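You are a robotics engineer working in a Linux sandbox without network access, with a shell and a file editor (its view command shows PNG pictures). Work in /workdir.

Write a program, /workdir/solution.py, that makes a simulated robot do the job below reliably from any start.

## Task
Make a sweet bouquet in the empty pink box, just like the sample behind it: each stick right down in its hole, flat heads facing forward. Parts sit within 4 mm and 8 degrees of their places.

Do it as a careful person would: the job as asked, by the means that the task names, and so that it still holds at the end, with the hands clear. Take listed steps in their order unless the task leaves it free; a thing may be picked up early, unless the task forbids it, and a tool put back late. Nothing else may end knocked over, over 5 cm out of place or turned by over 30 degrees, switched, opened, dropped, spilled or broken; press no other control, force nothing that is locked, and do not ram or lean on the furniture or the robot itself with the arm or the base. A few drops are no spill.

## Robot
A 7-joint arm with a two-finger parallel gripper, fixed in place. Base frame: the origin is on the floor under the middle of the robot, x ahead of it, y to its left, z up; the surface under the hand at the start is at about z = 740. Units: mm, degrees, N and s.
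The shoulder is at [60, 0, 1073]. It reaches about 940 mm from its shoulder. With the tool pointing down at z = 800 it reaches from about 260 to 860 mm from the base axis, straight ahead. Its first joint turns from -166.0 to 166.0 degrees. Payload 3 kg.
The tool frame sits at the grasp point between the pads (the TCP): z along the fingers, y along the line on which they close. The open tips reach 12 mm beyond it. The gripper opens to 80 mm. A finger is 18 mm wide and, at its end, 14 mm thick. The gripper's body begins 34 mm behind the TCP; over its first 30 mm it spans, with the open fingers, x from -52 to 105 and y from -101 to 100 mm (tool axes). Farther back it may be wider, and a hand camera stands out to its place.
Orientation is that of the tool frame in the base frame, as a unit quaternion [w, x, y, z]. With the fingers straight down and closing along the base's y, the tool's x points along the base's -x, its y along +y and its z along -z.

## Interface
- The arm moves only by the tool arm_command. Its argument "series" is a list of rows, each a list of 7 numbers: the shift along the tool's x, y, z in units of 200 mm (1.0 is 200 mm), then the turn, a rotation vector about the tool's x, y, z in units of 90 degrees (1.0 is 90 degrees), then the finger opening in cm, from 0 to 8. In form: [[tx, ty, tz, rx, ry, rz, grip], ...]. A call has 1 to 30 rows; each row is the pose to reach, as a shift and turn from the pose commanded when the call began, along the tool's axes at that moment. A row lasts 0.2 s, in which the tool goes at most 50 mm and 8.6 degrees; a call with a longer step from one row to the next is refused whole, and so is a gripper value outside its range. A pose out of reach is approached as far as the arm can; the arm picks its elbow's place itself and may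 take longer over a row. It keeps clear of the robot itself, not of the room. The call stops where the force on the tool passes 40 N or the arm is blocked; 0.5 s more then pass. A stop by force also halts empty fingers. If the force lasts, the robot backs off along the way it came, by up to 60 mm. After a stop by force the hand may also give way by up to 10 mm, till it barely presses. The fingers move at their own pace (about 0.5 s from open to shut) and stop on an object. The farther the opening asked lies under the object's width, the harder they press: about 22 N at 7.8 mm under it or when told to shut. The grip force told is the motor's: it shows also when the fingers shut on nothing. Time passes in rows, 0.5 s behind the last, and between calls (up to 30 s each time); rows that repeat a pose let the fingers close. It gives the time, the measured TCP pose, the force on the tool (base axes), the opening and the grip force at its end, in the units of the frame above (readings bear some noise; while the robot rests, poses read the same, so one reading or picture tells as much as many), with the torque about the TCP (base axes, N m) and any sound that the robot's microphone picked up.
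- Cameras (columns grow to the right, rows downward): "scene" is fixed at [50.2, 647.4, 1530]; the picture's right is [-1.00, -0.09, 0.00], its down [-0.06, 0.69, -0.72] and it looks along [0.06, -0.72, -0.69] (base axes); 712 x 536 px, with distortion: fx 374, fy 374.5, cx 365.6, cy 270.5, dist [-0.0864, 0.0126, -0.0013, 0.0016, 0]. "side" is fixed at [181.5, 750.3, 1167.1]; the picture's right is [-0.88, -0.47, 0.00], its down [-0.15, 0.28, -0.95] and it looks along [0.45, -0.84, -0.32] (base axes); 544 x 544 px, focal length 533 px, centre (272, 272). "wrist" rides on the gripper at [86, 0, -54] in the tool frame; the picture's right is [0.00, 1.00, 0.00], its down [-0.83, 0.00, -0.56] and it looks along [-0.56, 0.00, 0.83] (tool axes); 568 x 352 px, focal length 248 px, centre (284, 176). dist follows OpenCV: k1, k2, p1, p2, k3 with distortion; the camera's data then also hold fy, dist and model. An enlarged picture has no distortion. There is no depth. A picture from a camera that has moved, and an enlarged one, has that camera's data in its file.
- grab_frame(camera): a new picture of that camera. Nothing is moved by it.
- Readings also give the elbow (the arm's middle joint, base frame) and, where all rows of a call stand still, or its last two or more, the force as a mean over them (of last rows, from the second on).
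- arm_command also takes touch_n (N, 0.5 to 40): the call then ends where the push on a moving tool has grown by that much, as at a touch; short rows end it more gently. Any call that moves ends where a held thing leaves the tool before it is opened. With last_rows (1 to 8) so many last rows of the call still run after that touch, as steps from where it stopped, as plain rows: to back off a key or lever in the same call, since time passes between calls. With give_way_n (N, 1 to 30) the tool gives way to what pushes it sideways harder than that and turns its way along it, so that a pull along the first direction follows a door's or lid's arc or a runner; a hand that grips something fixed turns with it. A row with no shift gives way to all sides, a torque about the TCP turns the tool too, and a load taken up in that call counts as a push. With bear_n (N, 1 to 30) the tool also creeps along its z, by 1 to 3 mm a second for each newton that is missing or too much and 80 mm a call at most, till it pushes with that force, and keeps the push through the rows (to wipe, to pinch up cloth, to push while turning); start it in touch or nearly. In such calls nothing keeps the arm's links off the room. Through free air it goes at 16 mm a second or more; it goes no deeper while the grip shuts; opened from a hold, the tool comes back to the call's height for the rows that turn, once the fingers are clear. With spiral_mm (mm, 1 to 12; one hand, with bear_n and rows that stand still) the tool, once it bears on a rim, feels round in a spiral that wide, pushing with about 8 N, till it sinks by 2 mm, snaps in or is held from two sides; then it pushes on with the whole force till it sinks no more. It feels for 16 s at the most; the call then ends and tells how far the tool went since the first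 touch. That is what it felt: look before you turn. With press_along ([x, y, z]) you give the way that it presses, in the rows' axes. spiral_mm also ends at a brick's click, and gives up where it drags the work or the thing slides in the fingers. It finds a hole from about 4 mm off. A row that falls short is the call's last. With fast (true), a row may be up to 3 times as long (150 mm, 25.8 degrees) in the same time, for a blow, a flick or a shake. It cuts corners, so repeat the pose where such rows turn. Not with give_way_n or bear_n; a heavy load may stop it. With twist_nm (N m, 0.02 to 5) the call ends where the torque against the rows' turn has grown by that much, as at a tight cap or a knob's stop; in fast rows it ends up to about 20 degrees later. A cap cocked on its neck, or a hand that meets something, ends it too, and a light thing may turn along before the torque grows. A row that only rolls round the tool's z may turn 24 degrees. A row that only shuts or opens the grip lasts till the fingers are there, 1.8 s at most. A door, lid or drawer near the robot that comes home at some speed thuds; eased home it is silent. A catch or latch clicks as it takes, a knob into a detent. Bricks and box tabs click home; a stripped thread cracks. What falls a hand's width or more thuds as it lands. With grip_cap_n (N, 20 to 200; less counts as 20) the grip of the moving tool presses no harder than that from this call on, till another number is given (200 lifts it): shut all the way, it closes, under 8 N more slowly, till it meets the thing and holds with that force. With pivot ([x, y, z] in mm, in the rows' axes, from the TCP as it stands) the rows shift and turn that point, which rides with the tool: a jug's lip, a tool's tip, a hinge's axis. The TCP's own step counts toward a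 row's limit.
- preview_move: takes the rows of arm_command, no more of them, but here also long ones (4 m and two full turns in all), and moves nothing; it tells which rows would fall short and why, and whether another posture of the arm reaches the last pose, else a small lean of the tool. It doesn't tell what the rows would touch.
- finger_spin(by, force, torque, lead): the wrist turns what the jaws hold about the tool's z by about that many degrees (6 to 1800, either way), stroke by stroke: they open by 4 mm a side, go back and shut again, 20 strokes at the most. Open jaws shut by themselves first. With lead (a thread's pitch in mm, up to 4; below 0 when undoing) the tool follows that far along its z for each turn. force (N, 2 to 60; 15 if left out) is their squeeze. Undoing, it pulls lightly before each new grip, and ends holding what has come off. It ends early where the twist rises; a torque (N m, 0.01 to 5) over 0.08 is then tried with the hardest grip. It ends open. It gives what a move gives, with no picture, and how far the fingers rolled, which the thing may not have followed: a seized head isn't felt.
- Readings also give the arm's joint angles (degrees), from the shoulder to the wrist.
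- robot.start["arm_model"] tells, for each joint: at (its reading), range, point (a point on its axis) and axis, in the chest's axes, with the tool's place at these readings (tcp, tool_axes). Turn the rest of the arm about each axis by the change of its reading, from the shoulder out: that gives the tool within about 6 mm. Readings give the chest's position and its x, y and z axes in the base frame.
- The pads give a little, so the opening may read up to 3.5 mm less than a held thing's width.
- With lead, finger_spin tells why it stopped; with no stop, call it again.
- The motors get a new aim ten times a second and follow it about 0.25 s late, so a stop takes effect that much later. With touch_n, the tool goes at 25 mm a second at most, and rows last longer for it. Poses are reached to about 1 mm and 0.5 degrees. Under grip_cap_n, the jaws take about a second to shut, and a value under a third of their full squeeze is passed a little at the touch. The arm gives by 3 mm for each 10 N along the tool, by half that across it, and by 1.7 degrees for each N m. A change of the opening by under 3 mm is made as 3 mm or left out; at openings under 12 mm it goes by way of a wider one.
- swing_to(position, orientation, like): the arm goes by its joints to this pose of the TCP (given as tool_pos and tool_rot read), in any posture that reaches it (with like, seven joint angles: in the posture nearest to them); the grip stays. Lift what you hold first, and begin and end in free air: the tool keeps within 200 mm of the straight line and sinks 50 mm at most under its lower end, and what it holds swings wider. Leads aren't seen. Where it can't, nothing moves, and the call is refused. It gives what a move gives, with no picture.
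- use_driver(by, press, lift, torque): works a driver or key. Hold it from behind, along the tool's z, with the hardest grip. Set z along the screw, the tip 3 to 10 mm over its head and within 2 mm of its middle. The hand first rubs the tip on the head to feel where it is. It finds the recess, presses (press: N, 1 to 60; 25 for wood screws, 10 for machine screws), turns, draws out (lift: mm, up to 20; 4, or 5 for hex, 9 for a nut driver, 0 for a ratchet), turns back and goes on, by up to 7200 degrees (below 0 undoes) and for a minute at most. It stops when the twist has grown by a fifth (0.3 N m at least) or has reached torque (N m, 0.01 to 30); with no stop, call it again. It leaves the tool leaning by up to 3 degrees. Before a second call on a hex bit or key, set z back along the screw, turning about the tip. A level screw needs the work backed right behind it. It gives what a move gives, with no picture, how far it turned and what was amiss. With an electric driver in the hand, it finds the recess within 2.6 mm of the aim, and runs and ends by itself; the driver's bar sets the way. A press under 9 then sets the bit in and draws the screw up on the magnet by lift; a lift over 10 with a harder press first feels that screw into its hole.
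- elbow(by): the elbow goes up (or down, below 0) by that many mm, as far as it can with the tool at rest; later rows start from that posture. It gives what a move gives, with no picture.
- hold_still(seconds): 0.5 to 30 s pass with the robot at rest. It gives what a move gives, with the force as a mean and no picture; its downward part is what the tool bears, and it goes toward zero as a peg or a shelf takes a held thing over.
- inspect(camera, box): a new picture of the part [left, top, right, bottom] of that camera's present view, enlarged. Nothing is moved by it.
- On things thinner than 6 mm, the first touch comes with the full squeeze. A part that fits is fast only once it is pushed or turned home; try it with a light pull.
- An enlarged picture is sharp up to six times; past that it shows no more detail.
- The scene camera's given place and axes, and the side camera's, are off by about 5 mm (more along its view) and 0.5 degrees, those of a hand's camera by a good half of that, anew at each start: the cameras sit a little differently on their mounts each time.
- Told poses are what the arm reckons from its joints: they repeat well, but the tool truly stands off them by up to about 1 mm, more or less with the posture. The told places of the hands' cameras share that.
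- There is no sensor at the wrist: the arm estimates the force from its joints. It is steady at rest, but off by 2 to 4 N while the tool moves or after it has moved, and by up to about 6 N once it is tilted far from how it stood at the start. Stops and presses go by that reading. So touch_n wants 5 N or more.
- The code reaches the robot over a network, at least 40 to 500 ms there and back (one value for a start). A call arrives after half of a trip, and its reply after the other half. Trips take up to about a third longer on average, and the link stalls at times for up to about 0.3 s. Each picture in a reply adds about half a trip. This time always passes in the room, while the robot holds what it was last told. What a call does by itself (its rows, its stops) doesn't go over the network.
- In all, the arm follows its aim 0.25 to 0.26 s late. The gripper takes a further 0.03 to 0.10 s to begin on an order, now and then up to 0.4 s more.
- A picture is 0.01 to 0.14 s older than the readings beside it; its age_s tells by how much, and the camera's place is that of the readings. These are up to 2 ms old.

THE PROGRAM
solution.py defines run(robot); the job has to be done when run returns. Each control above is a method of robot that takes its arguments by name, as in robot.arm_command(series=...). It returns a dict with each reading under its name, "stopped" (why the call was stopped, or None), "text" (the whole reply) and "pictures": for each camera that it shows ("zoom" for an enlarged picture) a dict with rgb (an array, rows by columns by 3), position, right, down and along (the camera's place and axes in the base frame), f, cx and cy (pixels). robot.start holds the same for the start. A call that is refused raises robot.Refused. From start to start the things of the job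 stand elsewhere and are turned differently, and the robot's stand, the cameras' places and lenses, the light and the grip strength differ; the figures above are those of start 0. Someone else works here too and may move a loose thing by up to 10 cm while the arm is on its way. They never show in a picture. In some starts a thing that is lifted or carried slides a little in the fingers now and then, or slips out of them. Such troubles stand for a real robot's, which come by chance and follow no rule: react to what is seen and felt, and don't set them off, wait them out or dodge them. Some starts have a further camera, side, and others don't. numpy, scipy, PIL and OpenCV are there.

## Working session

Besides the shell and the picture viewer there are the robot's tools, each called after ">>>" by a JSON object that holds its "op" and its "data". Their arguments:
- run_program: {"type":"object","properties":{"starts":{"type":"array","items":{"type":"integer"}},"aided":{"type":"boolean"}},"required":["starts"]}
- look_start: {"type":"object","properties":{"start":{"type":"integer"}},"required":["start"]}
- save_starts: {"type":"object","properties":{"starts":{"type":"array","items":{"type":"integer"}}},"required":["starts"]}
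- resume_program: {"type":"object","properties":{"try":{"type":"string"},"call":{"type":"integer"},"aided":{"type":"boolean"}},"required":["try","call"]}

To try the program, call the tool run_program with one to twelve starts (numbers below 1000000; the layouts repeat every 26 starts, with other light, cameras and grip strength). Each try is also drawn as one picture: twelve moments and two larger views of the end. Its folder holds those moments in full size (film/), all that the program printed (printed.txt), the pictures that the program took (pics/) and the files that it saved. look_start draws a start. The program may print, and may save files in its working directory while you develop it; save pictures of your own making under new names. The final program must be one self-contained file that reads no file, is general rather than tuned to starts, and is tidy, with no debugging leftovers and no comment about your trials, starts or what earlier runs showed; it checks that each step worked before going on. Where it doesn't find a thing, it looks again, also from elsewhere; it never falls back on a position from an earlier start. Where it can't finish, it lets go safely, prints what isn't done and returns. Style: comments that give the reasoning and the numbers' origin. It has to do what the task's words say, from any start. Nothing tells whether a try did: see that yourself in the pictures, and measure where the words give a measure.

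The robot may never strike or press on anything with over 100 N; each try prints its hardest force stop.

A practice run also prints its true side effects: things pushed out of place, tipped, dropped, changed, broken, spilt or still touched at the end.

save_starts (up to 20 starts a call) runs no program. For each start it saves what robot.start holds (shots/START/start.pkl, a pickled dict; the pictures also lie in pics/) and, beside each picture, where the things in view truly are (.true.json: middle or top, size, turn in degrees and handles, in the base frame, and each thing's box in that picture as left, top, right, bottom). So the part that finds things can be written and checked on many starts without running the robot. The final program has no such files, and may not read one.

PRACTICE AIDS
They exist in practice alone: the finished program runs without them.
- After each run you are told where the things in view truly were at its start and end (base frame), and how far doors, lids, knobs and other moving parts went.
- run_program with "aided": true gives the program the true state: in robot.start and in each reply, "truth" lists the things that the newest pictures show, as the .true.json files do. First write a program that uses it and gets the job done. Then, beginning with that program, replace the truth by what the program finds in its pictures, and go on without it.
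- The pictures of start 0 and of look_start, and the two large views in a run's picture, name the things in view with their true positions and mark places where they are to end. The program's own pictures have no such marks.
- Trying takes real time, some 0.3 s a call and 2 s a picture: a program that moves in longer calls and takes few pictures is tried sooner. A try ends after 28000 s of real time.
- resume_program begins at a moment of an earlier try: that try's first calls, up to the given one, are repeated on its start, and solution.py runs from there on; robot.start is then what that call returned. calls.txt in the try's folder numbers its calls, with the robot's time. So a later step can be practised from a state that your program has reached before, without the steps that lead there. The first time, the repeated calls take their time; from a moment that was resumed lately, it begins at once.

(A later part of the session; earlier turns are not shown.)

View /workdir/v/a.png

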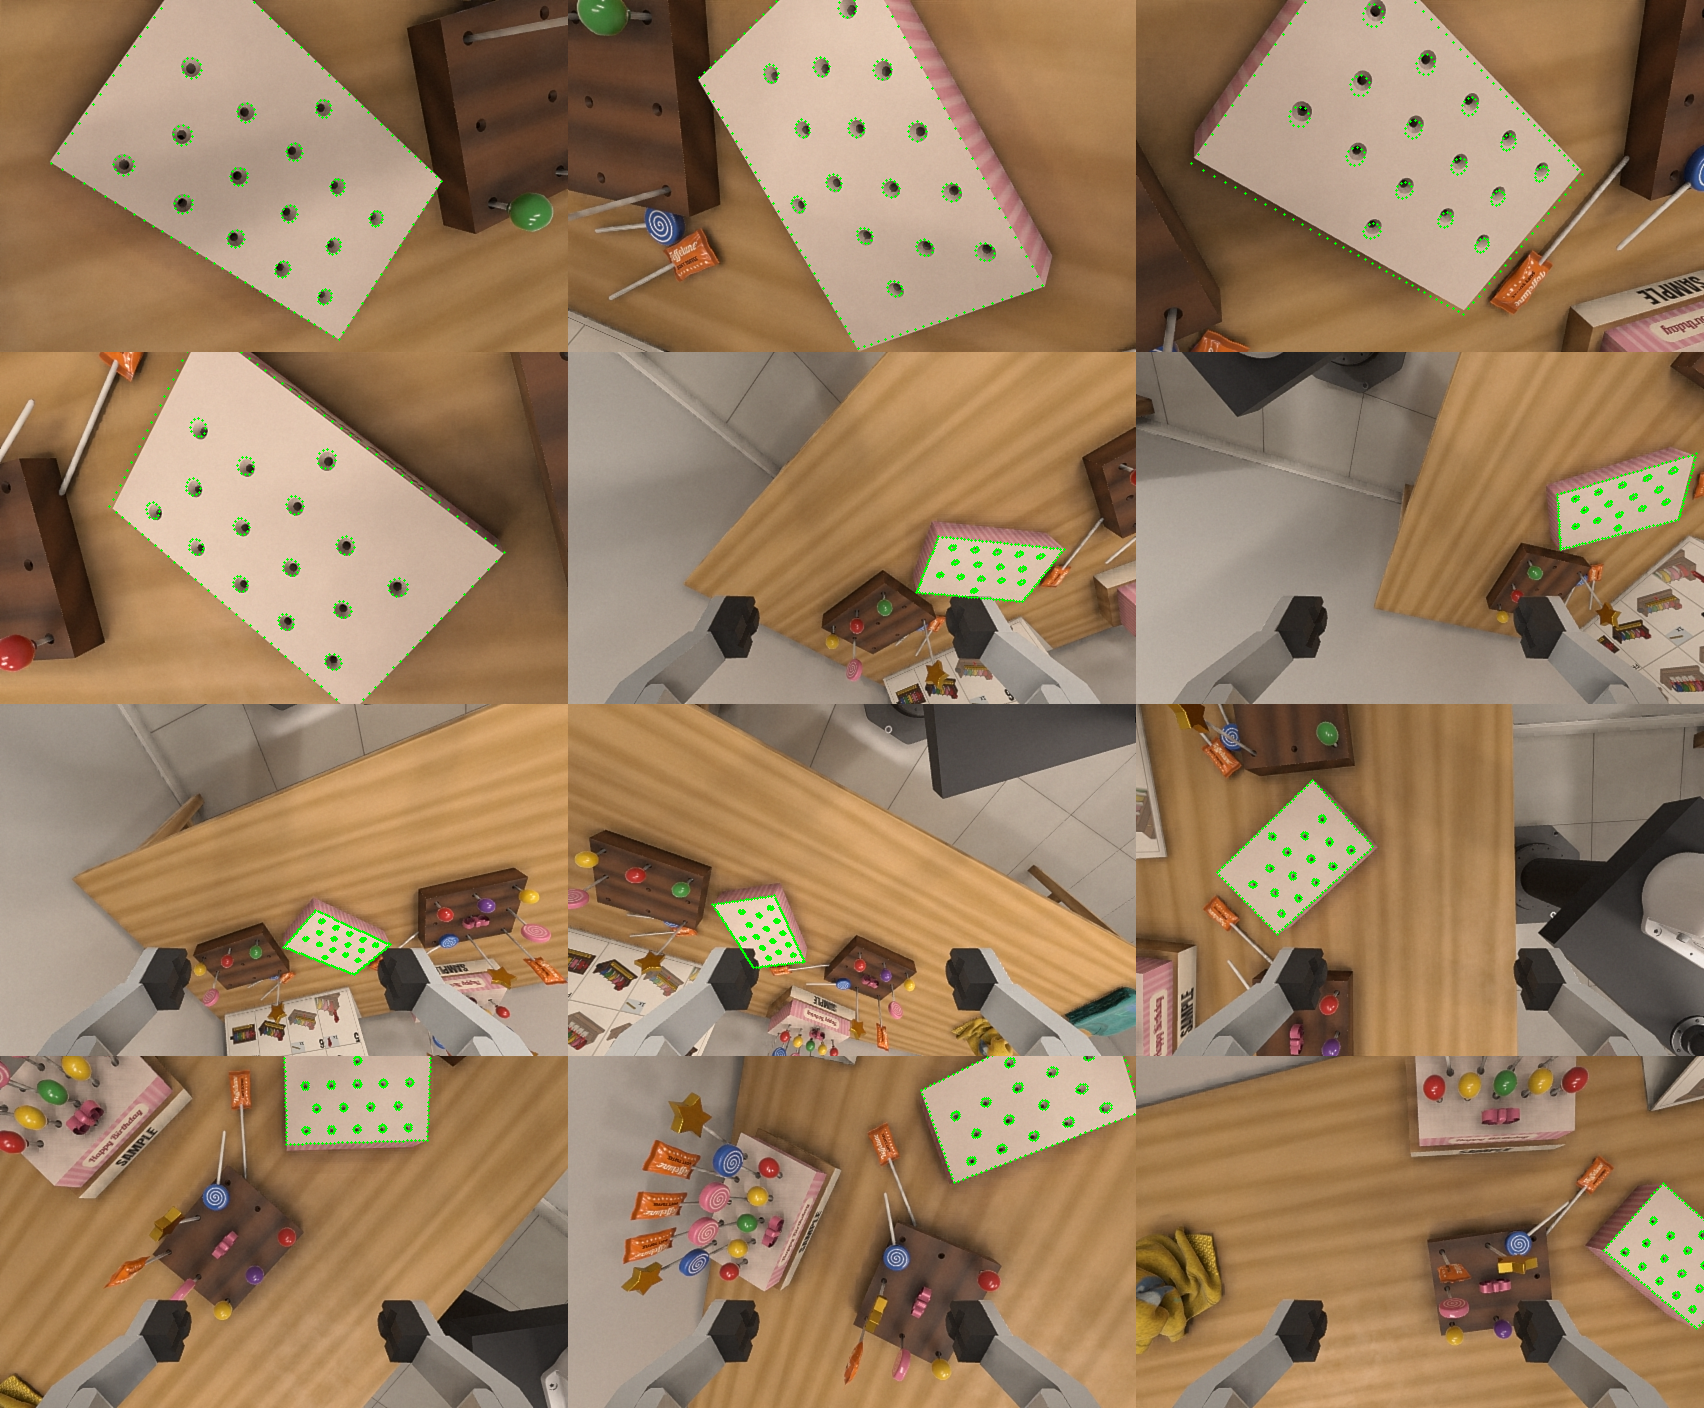

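```bash
cd /workdir && cmp solution.py v/final_086.py && echo same && ls && cat fin.sh && ls src* v | head -100 && wc -l solution.py
```

```text
same
__pycache__
allstops.py
base.py
cal.py
calls.py
carries.py
carries2.py
cast.py
cast2.py
chk.py
col.py
dev.py
e1.py
ed.py
endfit.py
evalfit.py
exp_drag.py
exp_mn.py
exp_pre.py
exp_survey.py
exp_track.py
exp_work.py
fin.sh
fincheck.py
fp.py
gm.py
handview.py
he14.npy
inh2.py
inhand.py
lg.sh
lib.py
lib0.py
m251.py
meas1.py
meas2.py
mem.py
mk.sh
mkkeys.py
mont.py
mos.py
mv.py
mv2.py
mv3.py
near.py
pa.sh
pics
plansim.py
probe219.py
prof.py
ps2.py
psall.sh
pv.py
r251.py
r251b.py
r251c.py
r251d.py
relooks.py
replay.py
resurvey.py
runs
rv.py
shots
solution.py
src
st.py
start0
stats.py
stops.py
t.py
t0.py
t1.py
t218.py
t218u.py
t219.py
t219b.py
tab.py
tailpics.py
tight.py
v
w257.py
why.py
why2.py
why3.py
#!/bin/bash
# final build: src without the DEV lines
cd /workdir; python3 - <<'P'
import glob,re
s=''.join(l for f in sorted(glob.glob('src/*.py')) for l in open(f) if '# DEV' not in l)
open('solution.py','w').write(re.sub(r'\n{4,}','\n\n\n',s))
P
python3 -m py_compile solution.py && wc -l solution.py; grep -n "log(\|describe(" solution.py | grep -v "np.log("; python3 -m pyflakes solution.py 2>/dev/null
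true
src:
a_geom.py
b_arm.py
c_things.py
d_view.py
e_find.py
f_sweets.py
g_room.py
h_scene.py
i_plan.py
j_work.py
k_run.py

v:
a.png
a218.png
a219.png
b.png
c0.txt
carries.pkl
cast.npy
ends.txt
f_sweets_old.py
fin.png
final_036.py
final_042.py
final_067.py
final_079.py
final_083.py
final_086.py
keys.pkl
m.png
m1.png
m2.png
m225.png
m5089.png
mis.png
o1.txt
o2.txt
p1.txt
p2.txt
pa_known.txt
pa_r0.txt
pa_r1.txt
pa_r2.txt
pa_r3.txt
probe.py
ps
ps_old
psall.txt
r251.pkl
r251b.pkl
rs1.txt
rs2.txt
s0.png
s3.png
src_083
src_086
src_before_251fix
src_ctx10
src_ctx11
src_ctx12
src_ctx14
src_ctx15a
src_ctx16
src_ctx4
src_ctx5
src_ctx7
src_ctx8
src_ctx9
t_ball.png
t_bow.png
t_star.png
tail.png
w
2874 solution.py
```

```bash
cd /workdir; ls -ld --time-style=full-iso runs/* | tail -20; cat fincheck.py | head -60; cat endfit.py | head -60
```

```text
drwxr-xr-x 4 agent agent 4096 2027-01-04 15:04:27.230164634 +0000 runs/083_start253
drwxr-xr-x 4 agent agent 4096 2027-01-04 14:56:44.698145125 +0000 runs/083_start254
drwxr-xr-x 4 agent agent 4096 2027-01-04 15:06:53.658170810 +0000 runs/083_start255
drwxr-xr-x 4 agent agent 4096 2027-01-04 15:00:27.694154531 +0000 runs/083_start256
drwxr-xr-x 4 agent agent 4096 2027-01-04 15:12:59.062186222 +0000 runs/083_start257
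drwxr-xr-x 4 agent agent 4096 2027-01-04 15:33:04.002237044 +0000 runs/084_start254
drwxr-xr-x 4 agent agent 4096 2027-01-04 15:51:09.958282848 +0000 runs/085_start257
drwxr-xr-x 4 agent agent 4096 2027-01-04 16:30:49.182383200 +0000 runs/086_start258
drwxr-xr-x 4 agent agent 4096 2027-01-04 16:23:15.538364066 +0000 runs/086_start259
drwxr-xr-x 4 agent agent 4096 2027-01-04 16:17:17.478348964 +0000 runs/086_start260
drwxr-xr-x 4 agent agent 4096 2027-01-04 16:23:13.418363977 +0000 runs/086_start261
drwxr-xr-x 4 agent agent 4096 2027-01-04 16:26:12.214371518 +0000 runs/086_start262
drwxr-xr-x 4 agent agent 4096 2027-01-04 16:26:27.798372175 +0000 runs/086_start263
drwxr-xr-x 4 agent agent 4096 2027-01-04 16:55:14.258444994 +0000 runs/087_start264
drwxr-xr-x 4 agent agent 4096 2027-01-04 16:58:44.990453883 +0000 runs/087_start265
drwxr-xr-x 4 agent agent 4096 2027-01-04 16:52:50.638438937 +0000 runs/087_start266
drwxr-xr-x 4 agent agent 4096 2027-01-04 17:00:05.854457293 +0000 runs/087_start267
drwxr-xr-x 4 agent agent 4096 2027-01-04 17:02:58.366464570 +0000 runs/087_start268
drwxr-xr-x 4 agent agent 4096 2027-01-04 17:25:31.463739271 +0000 runs/087_start269
drwxr-xr-x 2 agent agent 4096 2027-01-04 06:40:04.112888186 +0000 runs/fake218
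import glob,json,sys,numpy as np
from PIL import Image,ImageDraw
D=sorted(d for p in sys.argv[1:] for d in glob.glob(f'runs/{p}_start*'))
W,H=426,264; M=Image.new('RGB',(4*W,-(-len(D)//4)*H))
for i,d in enumerate(D):
    Z=sorted(glob.glob(d+'/pics/*_zoom.png')); im=Image.open(Z[-2]).convert('RGB').resize((W,H)); ImageDraw.Draw(im).text((4,4),d[-3:],fill=(255,255,255)); M.paste(im,(i%4*W,i//4*H))
    P=[(f,json.load(open(f))) for f in sorted(glob.glob(d+'/pics/*.json')) if 'wrist' in f or 'zoom' in f]
    high=[('wrist' in f and j['position'][2]>1120) for f,j in P]; low=[('wrist' in f and j['position'][2]<1000) for f,j in P]
    first=low.index(True); out=[]
    for k in range(first,len(P)-1):
        if high[k] and high[k+1] and not high[k-1]: out.append(P[k][0].split('/')[-1][:3])
    print(d,len(P),'looked round again at',out)
M.save('v/fin.png')
from replay import *
class Done(Exception): pass
WANT=[(BOW,'pink')]+[(BALL,c) for c in ('red','yellow','green','yellow','red')]+[(SWIRL,c) for c in ('blue','pink','pink','blue')]+[(STAR,'gold')]+[(TOFFEE,'orange')]*3+[(STAR,'gold')]
import io,contextlib
for d in sys.argv[1:]:
    S=player(d,'078_start225'); sc=S.scene
    def stop(v): raise Done
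    sc.find_stands=stop
    try:
        with contextlib.redirect_stdout(io.StringIO()): S.survey()
    except Done: pass
    T=S.tape; Z=[i for i,f in enumerate(T.files) if 'zoom' in f][-3:]; T.i=Z[0]; S.open=22; V=[S.picture() for _ in range(3)]
    ok=sc.refit_holder(sc.box,V,(6,4,2,1.5)); nom=bouquet_box('n'); 
    sc.sweets=[Sweet(k,c,sc.box.seat(h,k),sc.box,h) for h,(k,c) in enumerate(WANT)]; sc.refit_holder(sc.box,V,known=True); nom.pose=sc.box.pose; E=[]
    for s in sc.sweets:
        for _ in range(3): q=sc.refit(s,*sc.clear_views(s,V))
        m=(s.kind.half[2]-s.kind.reach)/2*EZ; E.append((carry(s.pose,m)-carry(nom.seat(s.hole,s.kind),m))@nom.pose[:3,:3])
    N=np.linalg.norm(E,axis=1); o=np.argsort(-N)
    print(d,'last pics',Z[-1]==len(T.files)-1,ok,'worst %.2f (hole %d) next %.2f (hole %d)'%(N[o[0]],o[0],N[o[1]],o[1]),'h12',E[12],flush=True)
```

```bash
cd /workdir && cat chk.py | head -50; tail -c 1500 v/ends.txt; echo ----; timeout 120 python3 chk.py 2>&1 | tail -20; for d in runs/086_start* runs/087_start*; do echo "$d: $(tail -2 $d/printed.txt | tr '\n' ' ')"; done
```

```text
"""chk.py : checks v/ends.txt (start | box x y yaw | kind x y z yaw ...), the true end places copied from the replies.
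The box's pose is rounded (0.5 mm, 0.5 deg); 'refined' moves it, within that rounding, to where the 12 mirror-paired parts put it."""
import sys,numpy as np,importlib.util
from scipy.optimize import least_squares
sp=importlib.util.spec_from_file_location('S','/workdir/v/final_042.py');S=importlib.util.module_from_spec(sp);sp.loader.exec_module(S)
K=dict(b=S.BALL,s=S.SWIRL,w=S.BOW,t=S.TOFFEE,r=S.STAR); want='w'+'b'*5+'s'*4+'rtttr'
for l in open('/workdir/v/ends.txt'):
    p=[x.split() for x in l.split('|')]
    if len(sys.argv)>1 and p[0][0] not in sys.argv[1:]: continue
    bx,by,yaw=map(float,p[1]); T=[(x[0],np.array(list(map(float,x[1:4]))),float(x[4]) if len(x)>4 else 0) for x in p[2:]]
    def errs(d):
        box=S.bouquet_box('b'); box.pose=S.pose(S.turn((yaw+d[2])*S.EZ),(bx+d[0],by+d[1],785)); E=[];Y=[];used=set()
        for h,k in enumerate(want):
            kind=K[k]; c=S.carry(box.seat(h,kind),(kind.half[2]-kind.reach)/2*S.EZ)
            i=min((i for i,t in enumerate(T) if t[0]==k),key=lambda i:np.linalg.norm(T[i][1]-c)); used.add(i)
            E.append((T[i][1]-c)@box.pose[:3,:3]); Y.append(0 if k=='b' else abs(S.wrap(T[i][2]-yaw,180)))
        return np.array(E),Y,used
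    E,Y,used=errs((0,0,0)); N=np.linalg.norm(E,axis=1)
    pairs=[(1,5),(2,4),(6,9),(7,8),(10,14),(11,13)]
    def f(d):
        e=errs(d)[0]; return np.concatenate([e[a,:2]+e[b,:2] for a,b in pairs]+[[e[a,1]-e[b,1]] for a,b in pairs])
    d=least_squares(f,(0,0,0),bounds=(-.5,.5)).x; E2=errs(d)[0]; N2=np.linalg.norm(E2,axis=1)
    print(p[0][0],len(used),'parts; worst %.1f (hole %d) refined %.1f (hole %d) h12 %s, next %.1f; z %.1f..%.1f; turn %.0f'%(N.max(),N.argmax(),N2.max(),N2.argmax(),E2[12].round(1),sorted(N2)[-2],E[:,2].min(),E[:,2].max(),max(Y)),'OK' if N2.max()<=4 and max(Y)<=8 and len(used)==15 else 'CHECK')
 813 130|t 610 4 839 -49|r 519 112 833 -50|t 577 45 840 130|b 625 83 794|b 678 22 792|b 601 113 793|s 646 10 813 130|s 618 44 815 -50|r 638 -29 833 -50|t 547 79 839 130
265|494 572 -123|b 503 614 793|b 524 646 792|s 521 583 815 57|w 454 597 783 -123|s 545 620 813 -123|t 560 587 839 -123|r 484 468 833 -123|t 507 505 839 -123|b 480 580 794|b 438 514 792|b 460 546 793|s 471 506 813 -123|s 494 543 815 57|r 585 623 833 -123|t 531 544 840 -123
266|484 383 54|b 520 406 793|b 543 438 792|s 485 413 815 -126|w 523 356 783 -126|s 511 448 813 54|t 475 451 839 54|r 501 485 833 54|t 447 415 840 54|b 496 376 794|b 450 310 792|b 473 342 793|s 431 338 813 54|s 456 373 815 54|r 391 337 833 -126|t 417 372 839 -126
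267|433 447 -35|b 457 411 793|b 360 479 792|s 462 446 815 145|w 407 408 783 145|s 386 499 813 145|t 500 458 839 -35|r 536 433 833 145|t 462 485 840 -35|b 425 433 794|b 489 389 792|b 391 456 793|s 498 421 813 -35|s 423 474 815 146|r 384 538 833 -35|t 420 514 839 145
268|493 525 -133|b 454 506 793|b 428 478 792|s 521 532 815 47|w 458 556 783 47|s 551 563 813 47|t 526 489 840 -133|r 591 560 833 -133|t 495 457 839 -133|b 481 534 794|b 535 593 792|b 509 565 793|s 458 464 813 47|s 489 496 815 47|r 465 424 833 -133|t 561 528 839 -133
269|589 390 83|b 610 428 793|b 595 309 792|s 577 416 815 83|w 636 383 783 -98|s 564 324 813 -98|t 545 399 840 -98|r 554 488 833 82|t 550 444 839 83|b 606 389 794|b 615 466 792|b 599 348 793|s 585 459 813 -96|s 568 368 815 -97|r 530 304 833 -98|t 536 348 839 -98
----
249 15 parts; worst 3.7 (hole 12) refined 3.9 (hole 12) h12 [3.9 0.3 0. ], next 2.9; z -1.8..0.5; turn 0 OK
250 15 parts; worst 3.1 (hole 12) refined 2.7 (hole 12) h12 [2.7 0.5 0. ], next 2.7; z -1.8..0.5; turn 1 OK
252 15 parts; worst 3.7 (hole 12) refined 3.8 (hole 12) h12 [3.8 0.2 0. ], next 3.1; z -1.8..0.5; turn 1 OK
253 15 parts; worst 4.2 (hole 12) refined 3.5 (hole 12) h12 [ 3.3 -1.1  0. ], next 3.2; z -1.8..0.5; turn 0 OK
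254 15 parts; worst 3.2 (hole 11) refined 3.7 (hole 12) h12 [ 3.6 -0.7  0. ], next 2.6; z -1.8..0.5; turn 1 OK
255 15 parts; worst 3.7 (hole 12) refined 3.9 (hole 12) h12 [ 3.9 -0.5  0. ], next 2.6; z -1.8..0.5; turn 1 OK
256 15 parts; worst 4.1 (hole 12) refined 3.9 (hole 12) h12 [ 3.8 -0.5  0. ], next 2.9; z -1.8..0.5; turn 1 OK
257 15 parts; worst 3.8 (hole 6) refined 3.8 (hole 12) h12 [ 3.7 -0.5  0. ], next 3.5; z -1.8..0.5; turn 1 OK
258 15 parts; worst 3.4 (hole 12) refined 3.3 (hole 12) h12 [3.3 0.  0. ], next 2.8; z -1.8..0.5; turn 1 OK
259 15 parts; worst 3.5 (hole 11) refined 3.3 (hole 12) h12 [ 3.2 -0.9  0. ], next 3.0; z -1.8..0.5; turn 1 OK
260 15 parts; worst 3.8 (hole 11) refined 3.2 (hole 11) h12 [ 2.6 -0.1  0. ], next 2.7; z -1.8..0.5; turn 1 OK
261 15 parts; worst 4.0 (hole 12) refined 3.9 (hole 12) h12 [3.8 0.7 0. ], next 3.0; z -1.8..0.5; turn 1 OK
262 15 parts; worst 3.0 (hole 12) refined 3.1 (hole 12) h12 [3.1 0.4 0. ], next 2.6; z -1.8..0.5; turn 1 OK
263 15 parts; worst 4.4 (hole 12) refined 4.1 (hole 12) h12 [4.  1.1 0. ], next 2.9; z -1.8..0.5; turn 1 CHECK
264 15 parts; worst 3.4 (hole 12) refined 3.5 (hole 12) h12 [ 3.4 -0.8  0. ], next 2.9; z -1.8..0.5; turn 1 OK
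265 15 parts; worst 3.4 (hole 12) refined 3.5 (hole 12) h12 [ 3.2 -1.4  0. ], next 2.7; z -1.8..0.5; turn 0 OK
266 15 parts; worst 4.5 (hole 12) refined 3.9 (hole 12) h12 [3.7 1.2 0. ], next 3.0; z -1.8..0.5; turn 0 OK
267 15 parts; worst 2.8 (hole 11) refined 2.8 (hole 11) h12 [2.  0.6 0. ], next 2.6; z -1.8..0.5; turn 1 OK
268 15 parts; worst 4.2 (hole 12) refined 3.9 (hole 12) h12 [3.7 1.1 0. ], next 2.6; z -1.8..0.5; turn 0 OK
269 15 parts; worst 4.2 (hole 9) refined 4.0 (hole 12) h12 [ 3.4 -2.1  0. ], next 3.7; z -1.8..0.5; turn 1 OK
runs/086_start258: The bouquet is made: 15 sweets stand as in the sample. 
runs/086_start259: The bouquet is made: 15 sweets stand as in the sample. 
runs/086_start260: The bouquet is made: 15 sweets stand as in the sample. 
runs/086_start261: The bouquet is made: 15 sweets stand as in the sample. 
runs/086_start262: The bouquet is made: 15 sweets stand as in the sample. 
runs/086_start263: The bouquet is made: 15 sweets stand as in the sample. 
runs/087_start264: The bouquet is made: 15 sweets stand as in the sample. 
runs/087_start265: The bouquet is made: 15 sweets stand as in the sample. 
runs/087_start266: The bouquet is made: 15 sweets stand as in the sample. 
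runs/087_start267: The bouquet is made: 15 sweets stand as in the sample. 
runs/087_start268: The bouquet is made: 15 sweets stand as in the sample. 
runs/087_start269: The bouquet is made: 15 sweets stand as in the sample. 
```

```bash
cd /workdir && python3 -m py_compile solution.py && echo compiles; grep -nE "^(import|from) " solution.py; echo "-- file/truth/debug use:"; grep -nE "\bopen\(|np\.load|imread|imwrite|pickle|truth|# DEV|TODO" solution.py; echo "-- prints:"; grep -n "print(" solution.py
```

```text
compiles
12:import functools
13:import itertools
14:from collections import Counter
16:import cv2
17:import numpy as np
18:from scipy import ndimage
19:from scipy.optimize import least_squares
20:from scipy.spatial import cKDTree
21:from scipy.spatial.transform import Rotation
-- file/truth/debug use:
-- prints:
2858:        print(f"Stopped: {reason}.")
2865:            print(f"While leaving: {reason}.")
2867:        print(f"Not done: the sample's holes {scene.free_holes(scene.sample)} could not be read.")
2869:        print(f"Not done: the {scene.wanted(hole)} for hole {hole} is not in its place.")
2872:        print(f"Not sure: the {sweet} in hole {sweet.hole} may stand too high or turned.")
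2874:        print(f"The bouquet is made: {len(scene.pattern)} sweets stand as in the sample.")
```

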